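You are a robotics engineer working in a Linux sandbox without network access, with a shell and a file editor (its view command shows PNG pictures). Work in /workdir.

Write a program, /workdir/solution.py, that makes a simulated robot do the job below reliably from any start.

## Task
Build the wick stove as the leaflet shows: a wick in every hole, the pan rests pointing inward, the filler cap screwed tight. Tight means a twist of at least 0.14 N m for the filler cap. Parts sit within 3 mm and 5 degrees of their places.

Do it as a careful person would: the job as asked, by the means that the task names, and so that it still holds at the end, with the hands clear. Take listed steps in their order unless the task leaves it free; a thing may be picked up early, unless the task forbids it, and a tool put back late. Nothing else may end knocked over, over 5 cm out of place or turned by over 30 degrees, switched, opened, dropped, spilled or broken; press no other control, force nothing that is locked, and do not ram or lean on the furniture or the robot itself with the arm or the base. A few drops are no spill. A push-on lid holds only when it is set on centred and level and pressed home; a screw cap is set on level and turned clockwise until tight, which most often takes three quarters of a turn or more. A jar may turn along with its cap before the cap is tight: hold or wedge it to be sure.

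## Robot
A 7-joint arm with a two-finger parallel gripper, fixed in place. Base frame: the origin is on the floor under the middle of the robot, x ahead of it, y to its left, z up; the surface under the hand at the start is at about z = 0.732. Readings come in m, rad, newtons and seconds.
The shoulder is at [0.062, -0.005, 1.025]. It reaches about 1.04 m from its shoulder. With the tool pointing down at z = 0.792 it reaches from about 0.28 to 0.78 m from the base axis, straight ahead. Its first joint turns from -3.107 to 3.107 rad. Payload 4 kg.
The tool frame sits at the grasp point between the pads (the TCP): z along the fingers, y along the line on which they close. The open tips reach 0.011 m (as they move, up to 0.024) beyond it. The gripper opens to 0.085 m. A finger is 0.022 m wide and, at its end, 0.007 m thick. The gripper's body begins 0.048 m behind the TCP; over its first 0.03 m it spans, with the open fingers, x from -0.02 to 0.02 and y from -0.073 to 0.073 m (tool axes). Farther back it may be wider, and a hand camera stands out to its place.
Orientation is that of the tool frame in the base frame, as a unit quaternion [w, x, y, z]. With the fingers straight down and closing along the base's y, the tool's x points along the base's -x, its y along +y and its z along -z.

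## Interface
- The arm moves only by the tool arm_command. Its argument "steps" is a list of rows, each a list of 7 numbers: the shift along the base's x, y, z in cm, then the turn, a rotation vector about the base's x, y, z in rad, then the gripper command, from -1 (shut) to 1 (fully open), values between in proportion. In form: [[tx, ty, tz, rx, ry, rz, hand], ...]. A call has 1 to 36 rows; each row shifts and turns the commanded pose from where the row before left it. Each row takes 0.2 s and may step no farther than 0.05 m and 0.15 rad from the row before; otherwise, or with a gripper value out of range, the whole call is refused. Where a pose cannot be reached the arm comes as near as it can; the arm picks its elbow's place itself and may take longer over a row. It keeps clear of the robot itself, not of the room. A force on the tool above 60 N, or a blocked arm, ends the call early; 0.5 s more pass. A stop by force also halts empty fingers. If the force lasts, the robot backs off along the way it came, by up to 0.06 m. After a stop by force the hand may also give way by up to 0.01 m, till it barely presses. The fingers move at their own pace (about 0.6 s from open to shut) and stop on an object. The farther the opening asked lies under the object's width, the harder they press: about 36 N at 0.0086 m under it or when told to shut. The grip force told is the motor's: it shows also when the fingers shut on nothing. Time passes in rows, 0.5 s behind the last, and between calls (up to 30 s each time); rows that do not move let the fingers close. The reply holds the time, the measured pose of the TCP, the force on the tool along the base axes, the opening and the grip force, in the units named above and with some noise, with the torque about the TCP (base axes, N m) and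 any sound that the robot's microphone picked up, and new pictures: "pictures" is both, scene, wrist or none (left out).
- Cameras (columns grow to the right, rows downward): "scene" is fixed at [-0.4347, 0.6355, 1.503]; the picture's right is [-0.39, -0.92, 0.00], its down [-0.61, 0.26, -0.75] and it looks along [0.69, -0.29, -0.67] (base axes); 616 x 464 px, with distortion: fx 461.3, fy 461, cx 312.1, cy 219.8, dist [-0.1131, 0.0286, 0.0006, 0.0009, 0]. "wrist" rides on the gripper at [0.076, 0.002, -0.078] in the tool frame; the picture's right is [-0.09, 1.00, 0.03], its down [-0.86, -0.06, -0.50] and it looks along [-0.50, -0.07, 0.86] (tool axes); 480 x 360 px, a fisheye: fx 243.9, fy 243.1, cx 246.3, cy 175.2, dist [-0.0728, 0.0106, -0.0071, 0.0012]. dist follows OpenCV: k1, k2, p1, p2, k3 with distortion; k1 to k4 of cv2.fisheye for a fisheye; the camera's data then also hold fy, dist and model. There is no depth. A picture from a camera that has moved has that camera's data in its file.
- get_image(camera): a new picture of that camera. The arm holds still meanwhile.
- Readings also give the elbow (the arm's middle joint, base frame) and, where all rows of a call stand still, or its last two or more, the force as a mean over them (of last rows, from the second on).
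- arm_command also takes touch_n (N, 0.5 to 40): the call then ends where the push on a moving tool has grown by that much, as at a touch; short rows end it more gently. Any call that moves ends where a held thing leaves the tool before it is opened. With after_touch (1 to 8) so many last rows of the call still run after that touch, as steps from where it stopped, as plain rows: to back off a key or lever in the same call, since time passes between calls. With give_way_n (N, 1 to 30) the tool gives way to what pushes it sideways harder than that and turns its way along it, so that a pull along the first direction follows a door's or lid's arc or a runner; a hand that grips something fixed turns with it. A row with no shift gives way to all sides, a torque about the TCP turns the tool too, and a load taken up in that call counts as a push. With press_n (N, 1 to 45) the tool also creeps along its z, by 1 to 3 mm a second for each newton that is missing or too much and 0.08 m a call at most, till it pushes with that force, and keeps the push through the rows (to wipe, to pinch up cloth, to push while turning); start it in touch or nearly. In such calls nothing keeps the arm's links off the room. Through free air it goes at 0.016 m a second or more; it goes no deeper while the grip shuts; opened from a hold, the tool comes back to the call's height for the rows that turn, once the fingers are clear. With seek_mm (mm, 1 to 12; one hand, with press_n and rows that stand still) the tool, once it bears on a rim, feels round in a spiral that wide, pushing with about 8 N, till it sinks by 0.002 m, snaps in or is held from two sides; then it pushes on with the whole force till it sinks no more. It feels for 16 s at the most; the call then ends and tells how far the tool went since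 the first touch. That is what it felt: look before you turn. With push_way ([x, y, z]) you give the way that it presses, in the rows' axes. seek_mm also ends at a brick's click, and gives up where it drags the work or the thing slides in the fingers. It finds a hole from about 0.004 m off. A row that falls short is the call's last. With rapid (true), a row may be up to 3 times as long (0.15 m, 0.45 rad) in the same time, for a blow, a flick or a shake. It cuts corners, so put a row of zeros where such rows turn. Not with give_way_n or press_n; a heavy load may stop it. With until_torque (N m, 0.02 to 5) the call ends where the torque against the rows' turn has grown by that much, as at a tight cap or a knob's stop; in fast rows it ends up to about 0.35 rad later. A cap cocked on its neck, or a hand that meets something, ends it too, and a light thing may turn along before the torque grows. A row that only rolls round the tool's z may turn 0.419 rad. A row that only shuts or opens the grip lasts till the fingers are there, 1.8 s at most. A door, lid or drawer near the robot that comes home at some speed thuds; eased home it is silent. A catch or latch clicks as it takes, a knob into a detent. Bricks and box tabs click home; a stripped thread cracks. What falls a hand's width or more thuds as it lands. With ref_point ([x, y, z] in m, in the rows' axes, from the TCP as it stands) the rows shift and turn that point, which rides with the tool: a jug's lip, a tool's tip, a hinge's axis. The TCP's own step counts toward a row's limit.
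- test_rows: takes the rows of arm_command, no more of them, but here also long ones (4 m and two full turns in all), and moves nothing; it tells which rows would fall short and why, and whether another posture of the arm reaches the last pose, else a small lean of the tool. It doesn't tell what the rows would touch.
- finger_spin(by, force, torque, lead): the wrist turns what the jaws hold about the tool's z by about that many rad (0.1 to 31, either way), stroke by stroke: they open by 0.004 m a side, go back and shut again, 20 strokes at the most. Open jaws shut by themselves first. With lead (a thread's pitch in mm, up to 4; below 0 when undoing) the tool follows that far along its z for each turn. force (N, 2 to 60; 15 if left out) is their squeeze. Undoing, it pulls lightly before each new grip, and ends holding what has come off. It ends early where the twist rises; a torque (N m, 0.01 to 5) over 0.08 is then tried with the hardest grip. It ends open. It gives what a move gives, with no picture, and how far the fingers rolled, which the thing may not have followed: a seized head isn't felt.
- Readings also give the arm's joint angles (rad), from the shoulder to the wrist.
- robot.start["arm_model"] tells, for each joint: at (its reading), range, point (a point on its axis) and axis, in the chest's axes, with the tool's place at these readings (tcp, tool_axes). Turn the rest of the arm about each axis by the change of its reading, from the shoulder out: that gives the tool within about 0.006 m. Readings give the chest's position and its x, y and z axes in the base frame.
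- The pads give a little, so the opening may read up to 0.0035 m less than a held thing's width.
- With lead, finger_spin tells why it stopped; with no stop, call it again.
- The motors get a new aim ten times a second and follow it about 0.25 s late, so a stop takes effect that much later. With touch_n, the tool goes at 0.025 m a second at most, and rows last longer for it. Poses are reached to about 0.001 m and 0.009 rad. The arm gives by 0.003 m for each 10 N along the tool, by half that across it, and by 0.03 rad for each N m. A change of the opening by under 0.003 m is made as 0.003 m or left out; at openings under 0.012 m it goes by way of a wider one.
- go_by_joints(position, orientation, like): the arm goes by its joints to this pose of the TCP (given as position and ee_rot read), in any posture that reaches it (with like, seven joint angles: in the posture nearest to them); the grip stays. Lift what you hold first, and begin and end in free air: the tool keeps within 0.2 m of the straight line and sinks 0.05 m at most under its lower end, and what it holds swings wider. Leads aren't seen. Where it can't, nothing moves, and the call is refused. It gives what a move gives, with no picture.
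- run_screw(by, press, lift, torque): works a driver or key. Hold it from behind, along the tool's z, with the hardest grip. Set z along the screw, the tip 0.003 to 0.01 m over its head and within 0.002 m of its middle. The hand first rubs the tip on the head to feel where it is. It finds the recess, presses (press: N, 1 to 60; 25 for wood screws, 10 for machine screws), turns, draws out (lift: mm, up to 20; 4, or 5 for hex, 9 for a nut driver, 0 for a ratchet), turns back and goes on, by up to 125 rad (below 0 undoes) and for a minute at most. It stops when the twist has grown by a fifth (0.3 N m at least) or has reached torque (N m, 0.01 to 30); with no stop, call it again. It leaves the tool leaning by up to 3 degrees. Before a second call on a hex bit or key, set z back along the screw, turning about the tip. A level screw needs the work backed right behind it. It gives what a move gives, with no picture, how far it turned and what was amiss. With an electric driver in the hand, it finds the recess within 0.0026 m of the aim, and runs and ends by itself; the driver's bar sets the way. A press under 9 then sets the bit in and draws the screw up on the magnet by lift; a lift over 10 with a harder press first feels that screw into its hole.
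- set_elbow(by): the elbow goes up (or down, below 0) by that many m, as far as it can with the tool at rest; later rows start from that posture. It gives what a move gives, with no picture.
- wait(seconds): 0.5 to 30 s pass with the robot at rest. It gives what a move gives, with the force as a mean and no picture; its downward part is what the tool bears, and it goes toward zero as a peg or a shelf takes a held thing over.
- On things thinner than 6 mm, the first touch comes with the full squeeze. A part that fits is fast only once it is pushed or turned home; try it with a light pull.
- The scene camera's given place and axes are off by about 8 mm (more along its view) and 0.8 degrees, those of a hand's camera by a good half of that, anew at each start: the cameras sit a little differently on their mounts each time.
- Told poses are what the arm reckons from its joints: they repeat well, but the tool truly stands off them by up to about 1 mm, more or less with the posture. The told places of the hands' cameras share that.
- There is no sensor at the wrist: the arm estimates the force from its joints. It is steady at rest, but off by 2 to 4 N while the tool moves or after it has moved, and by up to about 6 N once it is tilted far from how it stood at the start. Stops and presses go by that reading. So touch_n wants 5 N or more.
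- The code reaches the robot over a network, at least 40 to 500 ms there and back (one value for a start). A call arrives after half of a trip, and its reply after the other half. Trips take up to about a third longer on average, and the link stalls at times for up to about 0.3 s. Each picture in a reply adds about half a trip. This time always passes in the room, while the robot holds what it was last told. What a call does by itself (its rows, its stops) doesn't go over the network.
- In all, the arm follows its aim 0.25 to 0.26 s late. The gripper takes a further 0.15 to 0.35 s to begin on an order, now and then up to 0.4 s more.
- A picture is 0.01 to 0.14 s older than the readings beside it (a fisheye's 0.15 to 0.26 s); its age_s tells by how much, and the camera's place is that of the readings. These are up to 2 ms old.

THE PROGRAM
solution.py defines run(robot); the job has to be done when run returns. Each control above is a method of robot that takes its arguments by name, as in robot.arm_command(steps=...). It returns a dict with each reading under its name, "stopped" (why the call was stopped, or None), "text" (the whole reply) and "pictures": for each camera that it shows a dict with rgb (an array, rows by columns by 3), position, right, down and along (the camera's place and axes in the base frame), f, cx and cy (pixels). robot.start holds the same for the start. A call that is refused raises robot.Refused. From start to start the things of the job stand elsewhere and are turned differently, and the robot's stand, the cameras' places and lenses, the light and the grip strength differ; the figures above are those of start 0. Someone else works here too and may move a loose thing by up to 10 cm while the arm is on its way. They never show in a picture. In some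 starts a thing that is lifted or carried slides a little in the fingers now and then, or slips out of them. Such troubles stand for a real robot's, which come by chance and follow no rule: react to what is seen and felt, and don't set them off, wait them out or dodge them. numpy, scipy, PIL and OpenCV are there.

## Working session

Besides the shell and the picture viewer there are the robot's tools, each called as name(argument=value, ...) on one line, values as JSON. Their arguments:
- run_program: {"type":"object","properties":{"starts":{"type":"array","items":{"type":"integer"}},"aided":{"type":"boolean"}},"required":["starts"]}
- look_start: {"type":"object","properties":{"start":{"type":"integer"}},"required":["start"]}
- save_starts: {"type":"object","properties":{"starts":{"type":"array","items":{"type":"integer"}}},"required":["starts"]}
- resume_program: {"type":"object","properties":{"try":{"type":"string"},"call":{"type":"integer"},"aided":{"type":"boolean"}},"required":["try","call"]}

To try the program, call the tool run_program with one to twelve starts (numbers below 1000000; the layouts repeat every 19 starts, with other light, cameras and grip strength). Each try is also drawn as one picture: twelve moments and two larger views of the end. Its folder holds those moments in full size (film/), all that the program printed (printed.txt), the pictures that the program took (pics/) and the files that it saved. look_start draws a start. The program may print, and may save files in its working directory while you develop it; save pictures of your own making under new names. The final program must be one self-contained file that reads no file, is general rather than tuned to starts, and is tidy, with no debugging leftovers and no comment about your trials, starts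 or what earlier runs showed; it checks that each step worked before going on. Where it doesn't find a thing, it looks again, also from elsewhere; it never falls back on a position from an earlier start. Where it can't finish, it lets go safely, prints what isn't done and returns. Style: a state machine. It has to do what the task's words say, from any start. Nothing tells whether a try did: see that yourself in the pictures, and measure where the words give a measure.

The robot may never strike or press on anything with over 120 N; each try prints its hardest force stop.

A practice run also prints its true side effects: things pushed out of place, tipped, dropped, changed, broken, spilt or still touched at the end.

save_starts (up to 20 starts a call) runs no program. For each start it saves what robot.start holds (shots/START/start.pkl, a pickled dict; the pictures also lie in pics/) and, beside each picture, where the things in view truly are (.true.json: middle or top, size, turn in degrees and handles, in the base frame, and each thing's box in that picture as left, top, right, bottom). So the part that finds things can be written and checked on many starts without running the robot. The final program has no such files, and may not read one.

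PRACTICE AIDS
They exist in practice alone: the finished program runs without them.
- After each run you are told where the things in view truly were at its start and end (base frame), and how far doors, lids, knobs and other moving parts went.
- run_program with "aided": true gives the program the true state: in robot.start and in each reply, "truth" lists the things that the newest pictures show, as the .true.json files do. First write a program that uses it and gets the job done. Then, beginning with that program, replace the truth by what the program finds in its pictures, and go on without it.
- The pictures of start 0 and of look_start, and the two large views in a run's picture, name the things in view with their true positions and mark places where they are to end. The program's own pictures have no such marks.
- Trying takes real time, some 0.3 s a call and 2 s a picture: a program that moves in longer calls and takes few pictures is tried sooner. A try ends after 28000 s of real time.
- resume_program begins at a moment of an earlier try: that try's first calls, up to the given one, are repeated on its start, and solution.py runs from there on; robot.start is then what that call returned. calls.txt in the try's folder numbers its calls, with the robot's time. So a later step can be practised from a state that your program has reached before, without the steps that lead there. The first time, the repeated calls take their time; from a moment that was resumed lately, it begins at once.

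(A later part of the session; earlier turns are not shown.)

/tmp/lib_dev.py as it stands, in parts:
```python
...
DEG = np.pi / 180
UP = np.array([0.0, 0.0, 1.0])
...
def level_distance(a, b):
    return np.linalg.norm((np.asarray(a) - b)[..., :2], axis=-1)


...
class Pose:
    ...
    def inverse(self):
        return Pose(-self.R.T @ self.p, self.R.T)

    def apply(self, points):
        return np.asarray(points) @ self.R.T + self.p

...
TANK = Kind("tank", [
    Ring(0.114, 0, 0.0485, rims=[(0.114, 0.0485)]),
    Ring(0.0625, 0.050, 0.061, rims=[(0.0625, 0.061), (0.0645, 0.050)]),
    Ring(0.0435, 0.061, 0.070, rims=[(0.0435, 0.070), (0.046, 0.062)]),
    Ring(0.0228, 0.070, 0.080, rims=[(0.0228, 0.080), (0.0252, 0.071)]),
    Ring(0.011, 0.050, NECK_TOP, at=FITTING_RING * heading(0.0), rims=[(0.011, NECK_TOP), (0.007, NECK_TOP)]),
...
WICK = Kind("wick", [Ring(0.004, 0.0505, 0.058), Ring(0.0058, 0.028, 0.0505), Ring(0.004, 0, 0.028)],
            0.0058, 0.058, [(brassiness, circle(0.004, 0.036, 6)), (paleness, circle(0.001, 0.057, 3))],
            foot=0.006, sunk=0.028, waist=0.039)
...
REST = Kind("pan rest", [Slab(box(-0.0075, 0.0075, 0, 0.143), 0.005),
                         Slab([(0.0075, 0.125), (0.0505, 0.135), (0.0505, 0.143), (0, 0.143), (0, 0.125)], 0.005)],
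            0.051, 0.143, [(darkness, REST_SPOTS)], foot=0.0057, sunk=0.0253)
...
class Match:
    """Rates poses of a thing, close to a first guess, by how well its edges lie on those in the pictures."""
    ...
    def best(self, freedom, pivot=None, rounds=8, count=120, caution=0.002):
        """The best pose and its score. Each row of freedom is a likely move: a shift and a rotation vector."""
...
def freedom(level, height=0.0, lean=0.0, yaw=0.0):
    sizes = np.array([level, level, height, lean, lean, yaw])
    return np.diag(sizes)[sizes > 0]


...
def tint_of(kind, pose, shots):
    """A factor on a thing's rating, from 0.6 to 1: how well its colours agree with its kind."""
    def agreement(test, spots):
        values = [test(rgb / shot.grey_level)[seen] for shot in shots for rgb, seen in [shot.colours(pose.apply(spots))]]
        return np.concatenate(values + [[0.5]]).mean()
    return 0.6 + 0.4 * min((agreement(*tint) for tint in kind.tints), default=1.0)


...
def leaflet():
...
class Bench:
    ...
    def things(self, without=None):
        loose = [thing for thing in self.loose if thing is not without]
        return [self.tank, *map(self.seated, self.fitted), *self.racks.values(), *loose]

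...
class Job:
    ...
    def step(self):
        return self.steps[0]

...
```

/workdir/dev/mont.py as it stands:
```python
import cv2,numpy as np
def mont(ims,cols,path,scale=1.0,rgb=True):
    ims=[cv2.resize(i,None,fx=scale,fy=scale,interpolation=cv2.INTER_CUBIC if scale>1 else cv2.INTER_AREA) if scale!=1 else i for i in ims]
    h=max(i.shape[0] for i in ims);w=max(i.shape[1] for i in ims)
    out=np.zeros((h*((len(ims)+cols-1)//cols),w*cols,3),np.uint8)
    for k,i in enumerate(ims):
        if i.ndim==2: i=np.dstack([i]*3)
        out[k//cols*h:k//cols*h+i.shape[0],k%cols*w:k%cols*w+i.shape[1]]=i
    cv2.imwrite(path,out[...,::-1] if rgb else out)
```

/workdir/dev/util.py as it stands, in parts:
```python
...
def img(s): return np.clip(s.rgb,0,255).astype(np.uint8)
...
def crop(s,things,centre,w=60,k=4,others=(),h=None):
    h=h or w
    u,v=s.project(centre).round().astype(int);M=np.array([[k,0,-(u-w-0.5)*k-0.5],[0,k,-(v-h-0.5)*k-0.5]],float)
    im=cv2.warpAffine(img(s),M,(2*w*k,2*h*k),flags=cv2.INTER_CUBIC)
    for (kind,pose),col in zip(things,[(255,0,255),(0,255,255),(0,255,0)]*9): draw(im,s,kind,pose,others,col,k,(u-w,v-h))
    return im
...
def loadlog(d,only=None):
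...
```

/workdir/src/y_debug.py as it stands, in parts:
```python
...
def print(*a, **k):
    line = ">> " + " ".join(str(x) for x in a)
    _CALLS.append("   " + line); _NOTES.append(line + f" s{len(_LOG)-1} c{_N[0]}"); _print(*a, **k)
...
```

View /tmp/n.png

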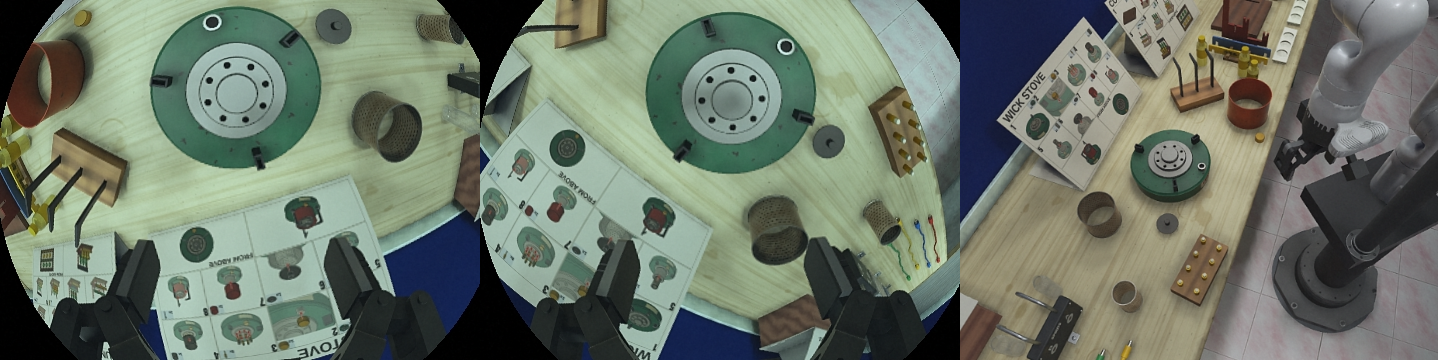

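```bash
cd /workdir; grep -n "pan rest" runs/018_start110/notes.txt | sed -n 4,60p | cut -c1-150
```

```text
131:pan rest 3: plan s74 c383 4.47 24.00 24.92 58.00
132:pan rest 3: locate s76 c387 0.71 0.99
133:pan rest 3: track s77 c395 
134:pan rest 3: tank s77 c395 0.57 82.48
135:pan rest 3: touch s77 c401 37.48
136:pan rest 3: touch s77 c407 27.09
137:pan rest 3: touch s77 c409 26.88
138:pan rest 3: touch s77 c413 27.08
139:pan rest 3: touch s77 c415 26.90
140:pan rest 3: touch s77 c421 26.89
141:pan rest 3: touch s77 c427 26.69
142:pan rest 3: touch s77 c433 26.80
143:pan rest 3: touch s77 c436 0.57
144:pan rest 3: press s77 c437 0.50
145:pan rest 3: tank s79 c444 0.57 149.24
146:pan rest 3: inspect s79 c444 0.13 0.92 1.91 -0.05 -0.23 0.47
147:>> pan rest 3, inspect: the part is not to be seen in its place s79 c444
148:pan rest 3: tank s81 c450 0.57 149.33
149:pan rest 3: inspect s81 c450 0.14 0.91 1.63 -0.85 0.26 0.87
150:>> pan rest 3, inspect: the part is not to be seen in its place s81 c450
151:pan rest 3: tank s82 c455 0.56 147.21
152:pan rest 3: survey pan rest s94 c479 0.61
153:pan rest 3: survey pan rest s94 c479 0.60
154:pan rest 3: survey bottle s94 c479 0.44
155:pan rest 3: survey bottle s94 c479 0.43
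156:pan rest 3: survey bottle s94 c479 0.43
157:pan rest 3: search s94 c479 1.23 0.64 0.63 0.58 0.53
158:pan rest 3: examine s98 c487 0.60 1.25
159:pan rest 2: plan s98 c487 3.41 4.00 4.77 58.00
160:pan rest 2: locate s100 c491 0.65 0.99
161:pan rest 2: track s101 c503 
162:pan rest 2: tank s101 c503 0.59 80.00
163:pan rest 2: touch s101 c506 26.06
164:pan rest 2: touch s101 c509 26.02
165:pan rest 2: touch s101 c515 25.89
166:pan rest 2: touch s101 c521 26.16
167:pan rest 2: touch s101 c527 26.16
168:pan rest 2: touch s101 c533 25.98
169:pan rest 2: touch s101 c539 26.06
170:pan rest 2: touch s101 c544 26.16
171:pan rest 2: touch s101 c550 25.86
172:pan rest 2: touch s101 c553 0.08
173:pan rest 2: press s101 c554 0.05
174:pan rest 2: tank s103 c561 0.55 149.23
175:pan rest 2: inspect s103 c561 0.53 0.99 -2.07 0.04 -0.62 1.15
176:pan rest 1: plan s103 c561 4.10 16.00 16.45 58.00
177:pan rest 1: locate s105 c565 0.72 0.99
178:pan rest 1: track s106 c577 
179:pan rest 1: tank s106 c577 0.43 91.89
180:pan rest 1: touch s106 c580 25.37
181:pan rest 1: touch s106 c586 25.33
182:pan rest 1: touch s106 c591 25.33
183:pan rest 1: touch s106 c596 -0.58
184:pan rest 1: press s106 c597 -0.55
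185:pan rest 1: tank s108 c604 0.54 198.10
186:pan rest 1: inspect s108 c604 0.57 0.99 0.90 -0.35 -0.12 1.00
187:>> pan rest 3, choose: the hand cannot get at the part s108 c604
```

View /workdir/runs/018_start110/film.png

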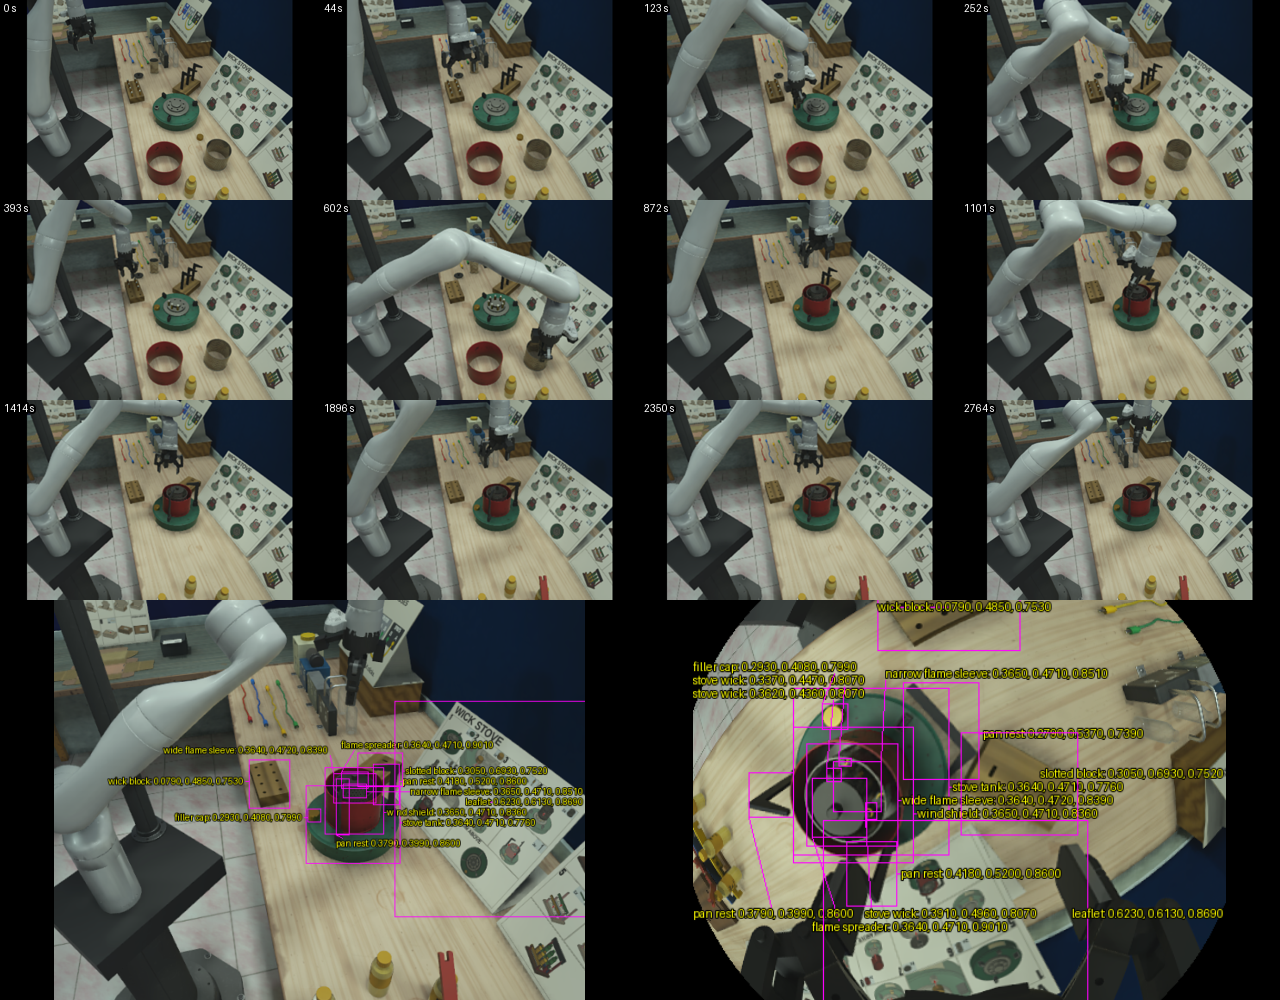

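```bash
cd /workdir; awk '/^(39[5-9]|40[0-9]) /' runs/018_start110/trace.txt | cut -c1-170; awk '/^(8(2[0-9]|3[0-9]|4[0-6])) /' runs/018_start110/trace.txt | grep -v shoot | cut -c1-170; cd dev; cat > t60.py <<'P'
from util import *
L=loadlog('../runs/018_start110',only='../runs/018_start110/log1.pkl')
ims=[cv2.resize(img(L[i-110]),(360,270)) for i in (200,207,210,211,212,213,214,215)]
cv2.imwrite('/tmp/n.png',np.vstack([np.hstack(ims[:4]),np.hstack(ims[4:])])[...,::-1])
P
python3 t60.py
```

```text
395 t793.9 send/line/seat [0.2948, 0.4931, 0.9651] F[0.0, -1.2, -0.2] T[0.11, -0.25, 0.02] gap 0.0581 j7 0.173 stopped in row 3: the force on the tool changed by as much 
396 t794.8 send/line/peck/feel_for_seat/seat [0.2936, 0.4922, 0.9677] F[0.8, -1.3, -2.0] T[0.16, -0.12, -0.02] gap 0.0581 j7 0.169 
397 t795.8 send/line/settle/peck/feel_for_seat [0.2954, 0.4924, 0.9674] F[-0.2, -1.3, -2.0] T[0.17, -0.36, -0.15] gap 0.0581 j7 0.197 
398 t796.7 send/line/settle/peck/feel_for_seat [0.2942, 0.492, 0.9682] F[0.1, -1.0, -2.0] T[0.13, -0.27, -0.12] gap 0.0581 j7 0.195 
399 t797.6 send/line/settle/peck/feel_for_seat [0.2945, 0.4924, 0.9677] F[0.6, -1.0, -1.7] T[0.13, -0.18, -0.01] gap 0.0581 j7 0.194 
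400 t799.5 send/line/peck/feel_for_seat/seat [0.2948, 0.4935, 0.965] F[0.4, -0.5, -0.4] T[0.16, -0.15, 0.03] gap 0.0581 j7 0.194 stopped in row 5: the force on the tool c
401 t800.4 send/line/peck/feel_for_seat/seat [0.2946, 0.4927, 0.9676] F[0.7, -0.8, -1.9] T[0.19, -0.17, 0.13] gap 0.0581 j7 0.192 
402 t801.3 send/line/settle/peck/feel_for_seat [0.2943, 0.4915, 0.9685] F[1.0, -0.1, -1.8] T[0.0, -0.07, 0.06] gap 0.0581 j7 0.194 
403 t802.2 send/line/settle/peck/feel_for_seat [0.2946, 0.4932, 0.9672] F[1.0, -0.5, -1.4] T[-0.06, -0.11, 0.06] gap 0.0581 j7 0.192 
404 t803.1 send/line/settle/peck/feel_for_seat [0.2943, 0.4919, 0.9678] F[0.8, 0.2, -1.9] T[-0.04, 0.02, 0.12] gap 0.0581 j7 0.182 
405 t804.0 send/line/settle/peck/feel_for_seat [0.2947, 0.4919, 0.967] F[0.5, 0.5, -1.3] T[-0.12, 0.06, 0.01] gap 0.0581 j7 0.194 
406 t805.7 send/line/peck/feel_for_seat/seat [0.2949, 0.4925, 0.9651] F[0.6, 0.4, 0.7] T[-0.13, 0.09, 0.04] gap 0.0581 j7 0.194 stopped in row 5: the force on the tool ch
407 t806.7 send/line/peck/feel_for_seat/seat [0.294, 0.4918, 0.9678] F[0.7, 0.2, -1.9] T[0.02, 0.06, 0.11] gap 0.0581 j7 0.19 
408 t808.5 send/line/peck/feel_for_seat/seat [0.2949, 0.4931, 0.965] F[1.1, 0.2, -0.4] T[-0.05, 0.05, 0.11] gap 0.0581 j7 0.192 stopped in row 5: the force on the tool ch
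409 t809.4 send/line/peck/feel_for_seat/seat [0.2945, 0.4927, 0.9678] F[1.0, 0.2, -3.2] T[-0.05, 0.02, 0.01] gap 0.0581 j7 0.19 
821 t1714.4 send/follow/go/look/examine [0.225, 0.5333, 0.9023] F[0.5, -1.6, -0.6] T[0.22, 0.01, 0.06] gap 0.0846 j7 -1.157 
823 t1719.0 send/follow/go/look/examine [0.2764, 0.5123, 0.9212] F[-1.3, -1.4, -1.1] T[0.22, -0.34, -0.03] gap 0.0846 j7 0.469 
825 t1723.2 send/follow/go/look/examine [0.295, 0.5653, 0.9211] F[0.0, -2.1, -0.9] T[0.31, -0.11, 0.08] gap 0.0846 j7 2.073 
827 t1728.8 raise_elbow/go/look/examine [0.2952, 0.565, 0.9216] F[0.3, -1.7, -0.3] T[0.16, -0.11, 0.15] gap 0.0846 j7 2.423 out of reach, approached as far as the arm can
828 t1736.8 send/follow/go/look/examine [0.7728, 0.3598, 0.9814] F[0.7, -1.2, 0.2] T[0.24, -0.1, 0.18] gap 0.0846 j7 -1.246 
829 t1739.7 send/follow/go/look/examine [0.881, 0.2261, 0.9482] F[0.9, -3.0, 0.6] T[0.32, -0.14, 0.28] gap 0.0846 j7 -2.32 
831 t1744.4 send/follow/go/look/examine [0.8676, 0.2226, 0.9382] F[-0.1, -2.4, -0.6] T[0.29, -0.2, 0.22] gap 0.0846 j7 -0.766 
833 t1748.9 send/follow/go/look/examine [0.8811, 0.1713, 0.9368] F[-0.3, -2.2, -0.7] T[0.35, -0.22, 0.22] gap 0.0846 j7 0.986 
835 t1753.6 send/follow/go/look/examine [0.8934, 0.1755, 0.9436] F[0.8, -0.9, -1.5] T[0.19, -0.18, 0.18] gap 0.0846 j7 2.519 
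837 t1764.0 send/follow/go/look/examine [0.7978, 0.1152, 0.9331] F[1.3, -2.2, -0.2] T[0.11, -0.25, 0.18] gap 0.0846 j7 -1.344 
838 t1766.5 send/follow/go/look/examine [0.7735, 0.1025, 0.9292] F[0.3, -1.1, -1.5] T[0.1, -0.2, 0.09] gap 0.0846 j7 -2.278 
840 t1771.5 send/follow/go/look/examine [0.7573, 0.1011, 0.927] F[0.9, -1.7, -1.0] T[0.3, -0.04, 0.14] gap 0.0846 j7 -0.721 
842 t1775.9 send/follow/go/look/examine [0.7631, 0.0487, 0.9269] F[0.3, -1.7, -1.1] T[0.38, -0.09, 0.06] gap 0.0846 j7 0.935 
844 t1780.5 send/follow/go/look/examine [0.7784, 0.0501, 0.9294] F[0.8, -1.2, -1.0] T[0.18, 0.12, 0.11] gap 0.0846 j7 2.464 
846 t1784.1 send/rest/recover [0.7784, 0.0502, 0.9296] F[0.59, -1.26, -1.2] T[0.21, 0.1, 0.12] gap 0.0846 j7 2.463 
```

View /tmp/n.png

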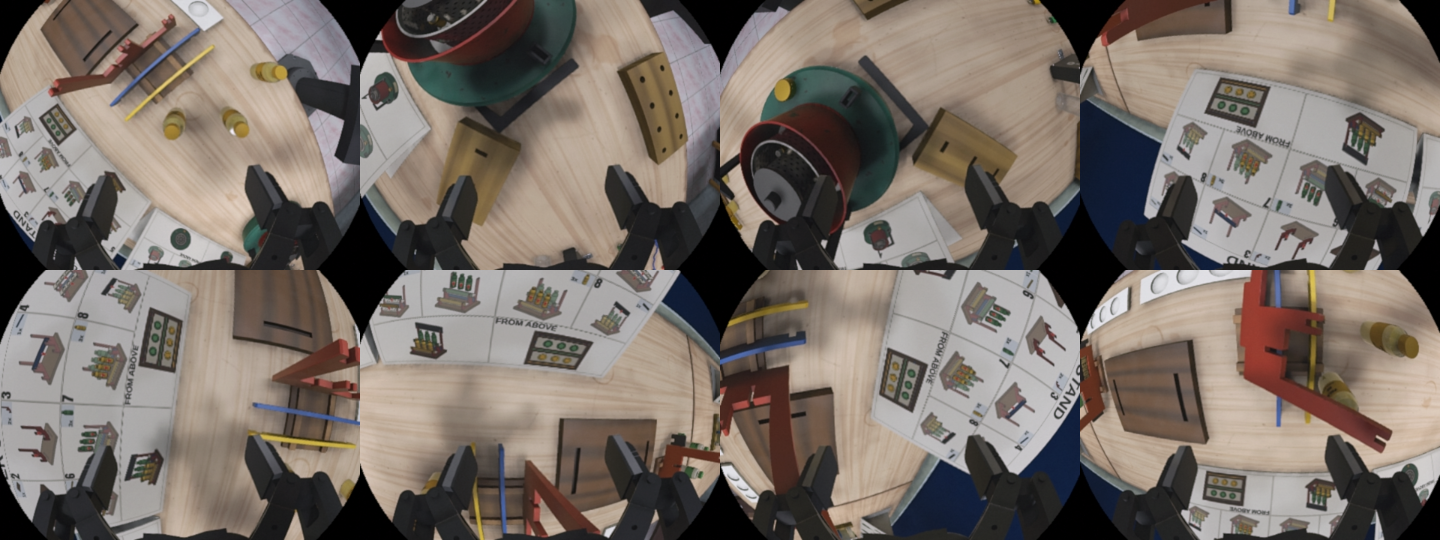

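```bash
cd /workdir; cat > dev/mg.py <<'P'
import sys,re,collections
D=collections.defaultdict(list)
for d in sys.argv[1:]:
    n=d.split('start')[1]
    for l in open(d+'/notes.txt'):
        m=re.match(r'([a-z ]+?)( \d)?: (locate|inspect|tank|survey [a-z ]+?) s(\d+) c\d+ (\S+) ?(\S*)',l)
        if not m: continue
        k,_,t,s,a,b=m.groups();v=float(a)*(float(b) if t in('locate','inspect') else 1)
        D[(t,'' if t.startswith('survey') else k)].append((v,f"{n}:{s}"))
for k in sorted(D):
    v=sorted(D[k]);print(' '.join(k).ljust(24),'med %.2f |'%v[len(v)//2][0],' '.join('%.2f(%s)'%x for x in v[:4]))
P
python3 dev/mg.py runs/018_start10[02-9] runs/018_start111
```

```text
inspect filler cap       med 0.60 | 0.54(104:23) 0.56(109:25) 0.56(100:25) 0.56(108:27)
inspect flame spreader   med 0.56 | 0.53(105:72) 0.54(106:69) 0.55(102:87) 0.55(103:87)
inspect narrow sleeve    med 0.59 | 0.57(106:65) 0.58(102:83) 0.58(103:83) 0.58(105:68)
inspect pan rest         med 0.52 | 0.24(107:83) 0.32(107:85) 0.44(107:78) 0.47(102:96)
inspect wick             med 0.38 | 0.25(109:29) 0.28(102:37) 0.32(108:31) 0.32(111:29)
inspect wide sleeve      med 0.62 | 0.58(102:79) 0.59(107:61) 0.62(100:62) 0.62(105:64)
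inspect wind shield      med 0.48 | 0.47(102:91) 0.47(107:73) 0.47(105:76) 0.47(111:73)
locate filler cap        med 0.65 | 0.51(102:20) 0.58(104:20) 0.61(105:20) 0.62(109:20)
locate flame spreader    med 0.61 | 0.54(111:66) 0.55(105:69) 0.56(107:66) 0.58(103:84)
locate narrow sleeve     med 0.55 | 0.16(109:65) 0.48(103:80) 0.49(102:80) 0.50(108:64)
locate pan rest          med 0.73 | 0.68(100:76) 0.68(105:78) 0.69(106:85) 0.70(105:83)
locate wick              med 0.48 | 0.40(111:46) 0.41(106:38) 0.43(111:34) 0.43(102:46)
locate wide sleeve       med 0.57 | 0.10(103:58) 0.52(109:60) 0.54(102:76) 0.54(104:58)
locate wind shield       med 0.60 | 0.51(105:73) 0.57(108:72) 0.57(104:70) 0.57(102:88)
survey bottle            med 0.40 | 0.33(103:19) 0.34(102:71) 0.36(102:19) 0.36(102:19)
survey filler cap        med 0.52 | 0.42(103:19) 0.43(108:19) 0.49(102:19) 0.49(106:19)
survey flame spreader    med 0.51 | 0.43(109:19) 0.44(105:19) 0.45(109:78) 0.48(102:71)
survey narrow sleeve     med 0.50 | 0.42(104:19) 0.44(103:71) 0.46(100:19) 0.47(103:19)
survey pan rest          med 0.62 | 0.55(102:71) 0.56(102:19) 0.58(108:19) 0.58(109:19)
survey wick              med 0.39 | 0.33(105:19) 0.33(109:19) 0.33(111:19) 0.33(111:19)
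survey wide sleeve       med 0.56 | 0.51(105:19) 0.52(102:19) 0.53(108:19) 0.55(103:19)
survey wind shield       med 0.59 | 0.56(104:19) 0.57(105:19) 0.58(103:19) 0.58(103:71)
tank filler cap          med 0.69 | 0.09(108:22) 0.11(108:21) 0.54(106:21) 0.59(108:22)
tank flame spreader      med 0.61 | 0.54(104:67) 0.54(105:70) 0.55(100:68) 0.55(107:67)
tank narrow sleeve       med 0.59 | 0.54(103:81) 0.55(109:84) 0.56(106:63) 0.57(100:64)
tank pan rest            med 0.59 | 0.52(102:96) 0.54(104:83) 0.54(106:78) 0.54(107:78)
tank wick                med 0.66 | 0.58(105:48) 0.59(111:47) 0.60(103:55) 0.60(104:47)
tank wide sleeve         med 0.62 | 0.58(102:77) 0.58(107:59) 0.58(111:59) 0.59(103:59)
tank wind shield         med 0.56 | 0.52(100:72) 0.52(103:89) 0.52(106:71) 0.53(102:91)
```

```bash
cd /workdir/dev; export OMP_NUM_THREADS=1; grep -h "pan rest 1" ../runs/018_start107/notes.txt | cut -c1-120; grep -h "wick 1: insp" ../runs/018_start109/notes.txt;  grep -h "insp.*s37" ../runs/018_start102/notes.txt; cat > t60.py <<'P'
from util import *
ims=[]
for d,ii,w in (('107',(82,83,84,85),90),('109',(28,29),30),('102',(36,37),30)):
    L=loadlog('../runs/018_start'+d)
    for i in ii:
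        t=L[i].things[-1];ims.append(crop(L[i],[(t.kind,t.pose)] if i%2 else [],t.pose.apply(UP*t.kind.height*0.75),w=w,k=180//w))
cv2.imwrite('/tmp/n.png',np.vstack([np.hstack(ims[:4]),np.hstack(ims[4:])])[...,::-1])
P
python3 t60.py
```

```text
pan rest 1: plan s78 c418 0.53 0.00 1.37 5.00
pan rest 1: locate s80 c422 0.74 0.99
pan rest 1: track s81 c433 
pan rest 1: tank s81 c433 0.63 55.10
pan rest 1: touch s81 c440 25.57
pan rest 1: touch s81 c442 25.47
pan rest 1: touch s81 c447 25.57
pan rest 1: touch s81 c453 -0.54
pan rest 1: seek s81 c454 -2.59
pan rest 1: press s81 c455 -2.90
pan rest 1: tank s83 c462 0.56 206.73
pan rest 1: inspect s83 c462 0.27 0.90 2.34 -1.25 -0.80 1.77
>> pan rest 1, inspect: the part is not to be seen in its place s83 c462
pan rest 1: tank s85 c468 0.58 213.07
pan rest 1: inspect s85 c468 0.35 0.90 1.38 0.47 0.68 0.43
wick 1: inspect s29 c127 0.34 0.73 0.30 -0.42 -0.93 1.00
wick 1: inspect s31 c133 0.43 0.76 0.39 -0.21 -1.50 0.16
wick 3: inspect s37 c174 0.41 0.69 -0.04 -0.58 -1.15 0.18
```

View /tmp/n.png

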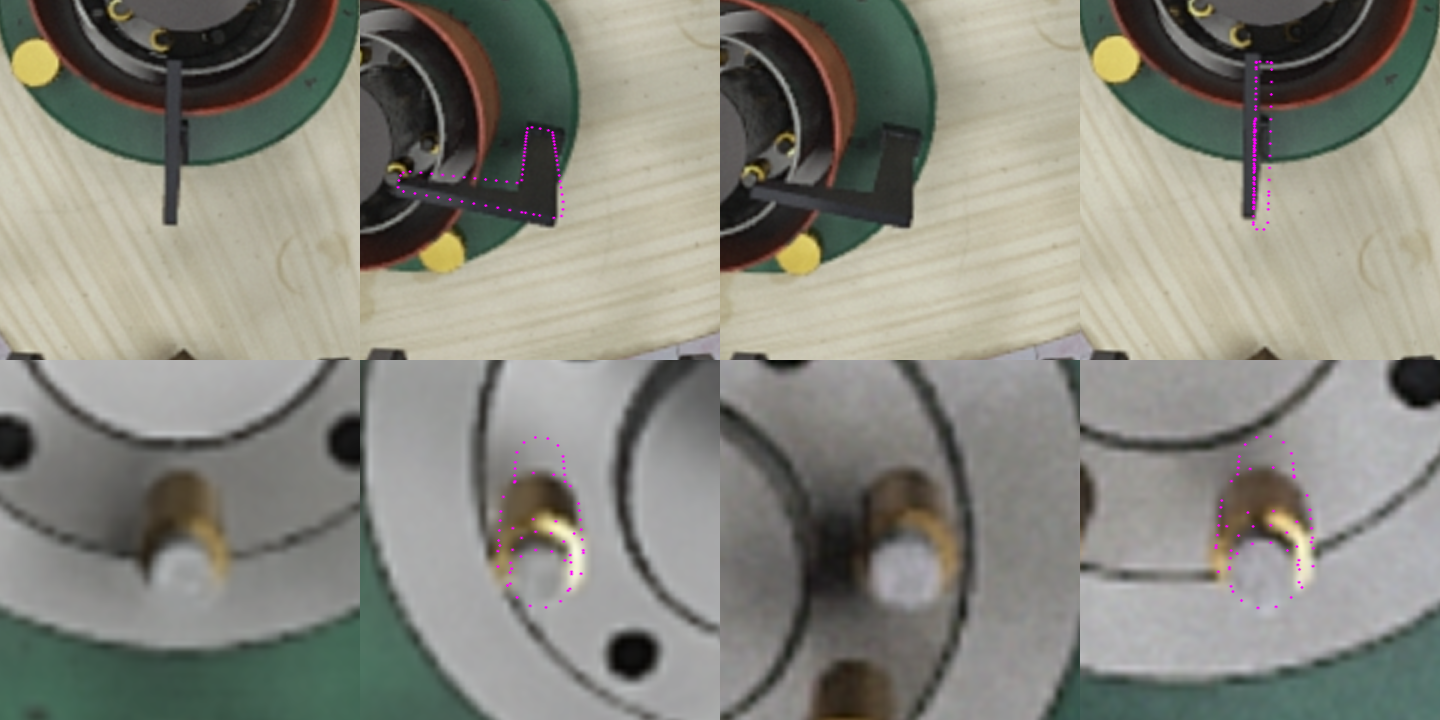

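```bash
cd /workdir; ls runs/018_start107 runs/018_start107/film; grep -h "pan rest.*inspect" runs/016_*/notes.txt runs/017_*/notes.txt | cut -d' ' -f7-; echo; grep -h "pan rest.*inspect" runs/018_*/notes.txt | awk '{printf "%s/%.1f/%s  ", $7, sqrt($9*$9+$10*$10+$11*$11), $12}'
```

```text
runs/018_start107:
calls.txt
film
film.png
log.pkl
notes.txt
pics
printed.txt
solution.py
trace.txt

runs/018_start107/film:
00_0s.png
01_17s.png
02_54s.png
03_108s.png
04_169s.png
05_217s.png
06_315s.png
07_394s.png
08_542s.png
09_670s.png
10_890s.png
11_940s.png
0.55 0.99 0.57 -2.19 -0.96 0.48 err -0.1 -1.5 -1.9 tilt 0.5/1 yaw 0.2
0.53 0.99 -2.24 3.15 -0.28 0.41 err -1.8 1.4 -1.2 tilt 0.4/2 yaw -0.5
0.55 0.99 0.53 0.92 -0.16 0.04 err 0.3 0.8 -1.0 tilt 0.0/1 yaw -0.4
0.58 0.99 0.61 0.78 -0.25 0.18 err 0.4 0.4 -1.2 tilt 0.2/0 yaw -0.4
0.50 0.99 1.06 -1.03 -0.10 0.55 err 1.6 -1.1 -1.2 tilt 0.5/1 yaw -0.6
0.58 0.99 0.02 -0.76 0.23 0.03 err 1.0 0.5 -0.8 tilt 0.0/0 yaw -0.5
0.50 0.99 -1.12 0.89 0.22 0.88 err -0.6 -0.0 0.1 tilt 0.9/0 yaw -0.3
0.53 0.99 -0.97 -0.79 -0.87 0.13 err 0.4 -0.1 -1.1 tilt 0.1/0 yaw -0.5
0.56 0.99 0.50 1.07 -0.52 1.42 err 1.4 1.1 -1.0 tilt 1.4/1 yaw -0.2
0.49 0.99 0.60 -1.49 1.49 1.65 err 0.5 -1.6 0.4 tilt 1.6/1 yaw 0.7
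0.54 0.99 0.90 0.13 0.23 1.07 err 1.2 0.5 -0.3 tilt 1.1/0 yaw -0.2
0.55 0.99 2.09 -2.12 1.16 1.43 err 1.5 -2.6 1.3 tilt 1.4/2 yaw 0.2
0.51 0.99 0.87 0.35 -1.38 0.10 err -0.4 -0.1 -3.3 tilt 0.1/0 yaw 0.5
0.51 0.99 0.07 -0.37 -1.21 0.38 err -0.2 0.0 -3.0 tilt 0.4/0 yaw 0.9
0.48 0.99 -2.49 2.86 -2.05 0.32 err -1.7 1.6 -3.0 tilt 0.3/3 yaw -0.1
0.13 0.85 -0.61 -0.55 -2.20 0.16 err -1.4 -105.4 118.6 tilt 0.2/90 yaw -4.1
part is not to be seen in its place s93 c475
0.13 0.84 0.16 0.25 -2.31 0.53 err -0.9 -105.5 118.6 tilt 0.5/90 yaw -6.2
part is not to be seen in its place s95 c481
0.49 0.99 -0.92 -1.92 -0.16 1.22 err -0.1 -1.2 -1.7 tilt 1.2/2 yaw 0.8
0.55 0.99 1.19 4.08 -2.16 0.45 err 1.1 2.4 -3.2 tilt 0.4/2 yaw -0.8
part does not sit right s270 c903
0.55 0.99 1.33 3.74 -1.15 0.30 err 1.2 2.4 -2.2 tilt 0.3/2 yaw -0.4

0.55/1.6/0.99  0.48/3.6/1.67  0.56/1.2/0.42  0.47/3.3/0.49  0.49/2.0/0.98  0.50/2.8/0.84  0.51/1.6/0.82  0.57/1.3/0.96  0.61/1.9/1.21  0.53/2.7/1.06  0.56/1.2/0.67  0.60/0.6/0.28  0.54/1.9/1.07  0.53/1.2/0.46  0.47/3.2/0.55  0.56/1.4/1.19  0.59/2.2/1.22  0.57/2.9/1.15  0.44/2.6/0.72  0.27/2.8/1.77  part/0.0/seen  0.35/1.6/0.43  0.48/3.1/0.14  0.50/0.9/0.74  0.53/3.0/1.23  0.48/3.0/1.06  0.56/0.9/1.02  0.49/3.1/0.76  0.52/1.1/1.15  0.13/1.9/0.47  part/0.0/seen  0.14/1.9/0.87  part/0.0/seen  0.53/2.2/1.15  0.57/1.0/1.00  0.53/2.0/0.71  0.60/1.3/1.09  0.47/3.2/0.88  
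```

```bash
cd /workdir/dev; export OMP_NUM_THREADS=1; cat > t61.py <<'P'
from util import *
# empty-hole inspect scores; constrained rest fit
E=[];
for d in sorted(glob.glob('../runs/018_start10[2379]')):
    L=loadlog(d);I=[i for i,s in enumerate(L) if 'inspect' in s.tag and s.kind is WICK]
    for a,b in zip(I[::2],I[1::2]):
        k=int(L[a].step[-1]);
        if k==8: continue
        th=L[b].things;pose=th[0].pose@leaflet()[k+1].seat
        p,sc=Match(WICK,pose,[L[a],L[b]],th).best(freedom(0.001,0.002,0.015),rounds=12);E.append(sc*tint_of(WICK,p,[L[a],L[b]]))
print(np.sort(E)[::-1][:8])
for d in sorted(glob.glob('../runs/016_*')):
    L=loadlog(d);I=[i for i,s in enumerate(L) if s.tag.startswith('look/inspect') or s.tag.startswith('look/<listcomp>/inspect')];I=[i for i in I if L[i].kind is REST]
    for a,b in zip(I[::2],I[1::2]):
        th=L[b].things;sh=[L[a],L[b]];seat=th[0].pose.inverse()@th[-1].pose
        m=Match(TANK,th[0].pose,sh,th[1:]);tp,_=m.best(freedom(0.0015,yaw=0.01),caution=1/m.weight);pose=tp@seat
        p,sc=Match(REST,pose,sh,th[:-1]).best(freedom(0.0004,0.0005,0.025,0.025),pose.apply(UP*0.0135),rounds=12,count=300)
        c=p.apply([0.0215,0,0.0715]);t=min([t for t in L[b].r['truth'] if t['name']=='pan rest'],key=lambda t:np.linalg.norm(c-t['centre']))
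        print(d[-2:],b,'%.2f tilt %.1f/%s'%(sc,p.tilt/DEG,t['tilt']),'rad,lat',(pose.R.T@p.R[:,2]/DEG)[:2].round(1),'off %.1f'%(1000*np.linalg.norm(c-pose.apply([0.0215,0,0.0715]))),'true off %.1f'%(1000*level_distance(t['centre'],pose.apply([0.0215,0,0.0715]))),((c-t['centre'])*1000).round(1))
P
python3 t61.py
```

```text
[0.1792 0.1767 0.1723 0.1715 0.1648 0.1643 0.1564 0.1388]
t0 149 0.55 tilt 1.2/1 rad,lat [ 1.2 -0.1] off 1.5 true off 0.9 [-0.1 -0.6 -1.4]
t0 155 0.52 tilt 1.8/2 rad,lat [ 1.2 -1.3] off 2.1 true off 1.9 [-0.9 -0.3 -1.2]
t0 161 0.55 tilt 0.4/1 rad,lat [ 0.4 -0. ] off 0.6 true off 0.3 [ 0.1  0.4 -1. ]
t1 92 0.58 tilt 0.4/0 rad,lat [-0.3 -0.2] off 0.6 true off 0.5 [ 0.2  0.  -1.1]
t1 98 0.50 tilt 0.9/1 rad,lat [ 0.9 -0.2] off 1.1 true off 0.8 [ 1.  -0.9 -1.4]
t1 104 0.58 tilt 0.3/0 rad,lat [-0.2 -0.1] off 0.4 true off 1.6 [ 0.9  0.9 -0.8]
15 92 0.49 tilt 0.2/0 rad,lat [-0.1 -0.1] off 0.6 true off 1.3 [ 0.3 -0.8  0.1]
15 98 0.52 tilt 0.5/0 rad,lat [-0.4 -0.3] off 0.9 true off 1.7 [ 0.8  0.4 -0.5]
15 104 0.56 tilt 1.0/1 rad,lat [0.9 0.4] off 1.1 true off 0.7 [ 0.4  0.8 -0.9]
t2 94 0.47 tilt 1.0/1 rad,lat [ 1.  -0.1] off 1.1 true off 0.2 [-0.7 -1.  -0.4]
t2 100 0.54 tilt 0.7/0 rad,lat [-0.6  0.3] off 0.7 true off 0.4 [ 0.6 -0.2 -0.4]
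t2 106 0.53 tilt 1.3/2 rad,lat [1.3 0.2] off 1.4 true off 0.8 [ 0.7 -1.1  0.3]
t3 111 0.50 tilt 0.4/0 rad,lat [-0.4  0. ] off 0.7 true off 1.3 [-0.8 -0.2 -2.3]
t3 117 0.50 tilt 0.2/0 rad,lat [ 0.  -0.2] off 0.4 true off 0.4 [-0.3  0.2 -2.3]
t3 123 0.49 tilt 2.2/3 rad,lat [1.5 1.5] off 2.4 true off 1.5 [-0.7  0.5 -1.7]
t4 93 0.12 tilt 0.7/90 rad,lat [-0.5 -0.5] off 0.5 true off 104.9 [  -1.3 -104.8  120.8]
t4 95 0.16 tilt 3.1/90 rad,lat [-2.8  1.3] off 3.4 true off 105.0 [  -2.9 -102.6  121.8]
```

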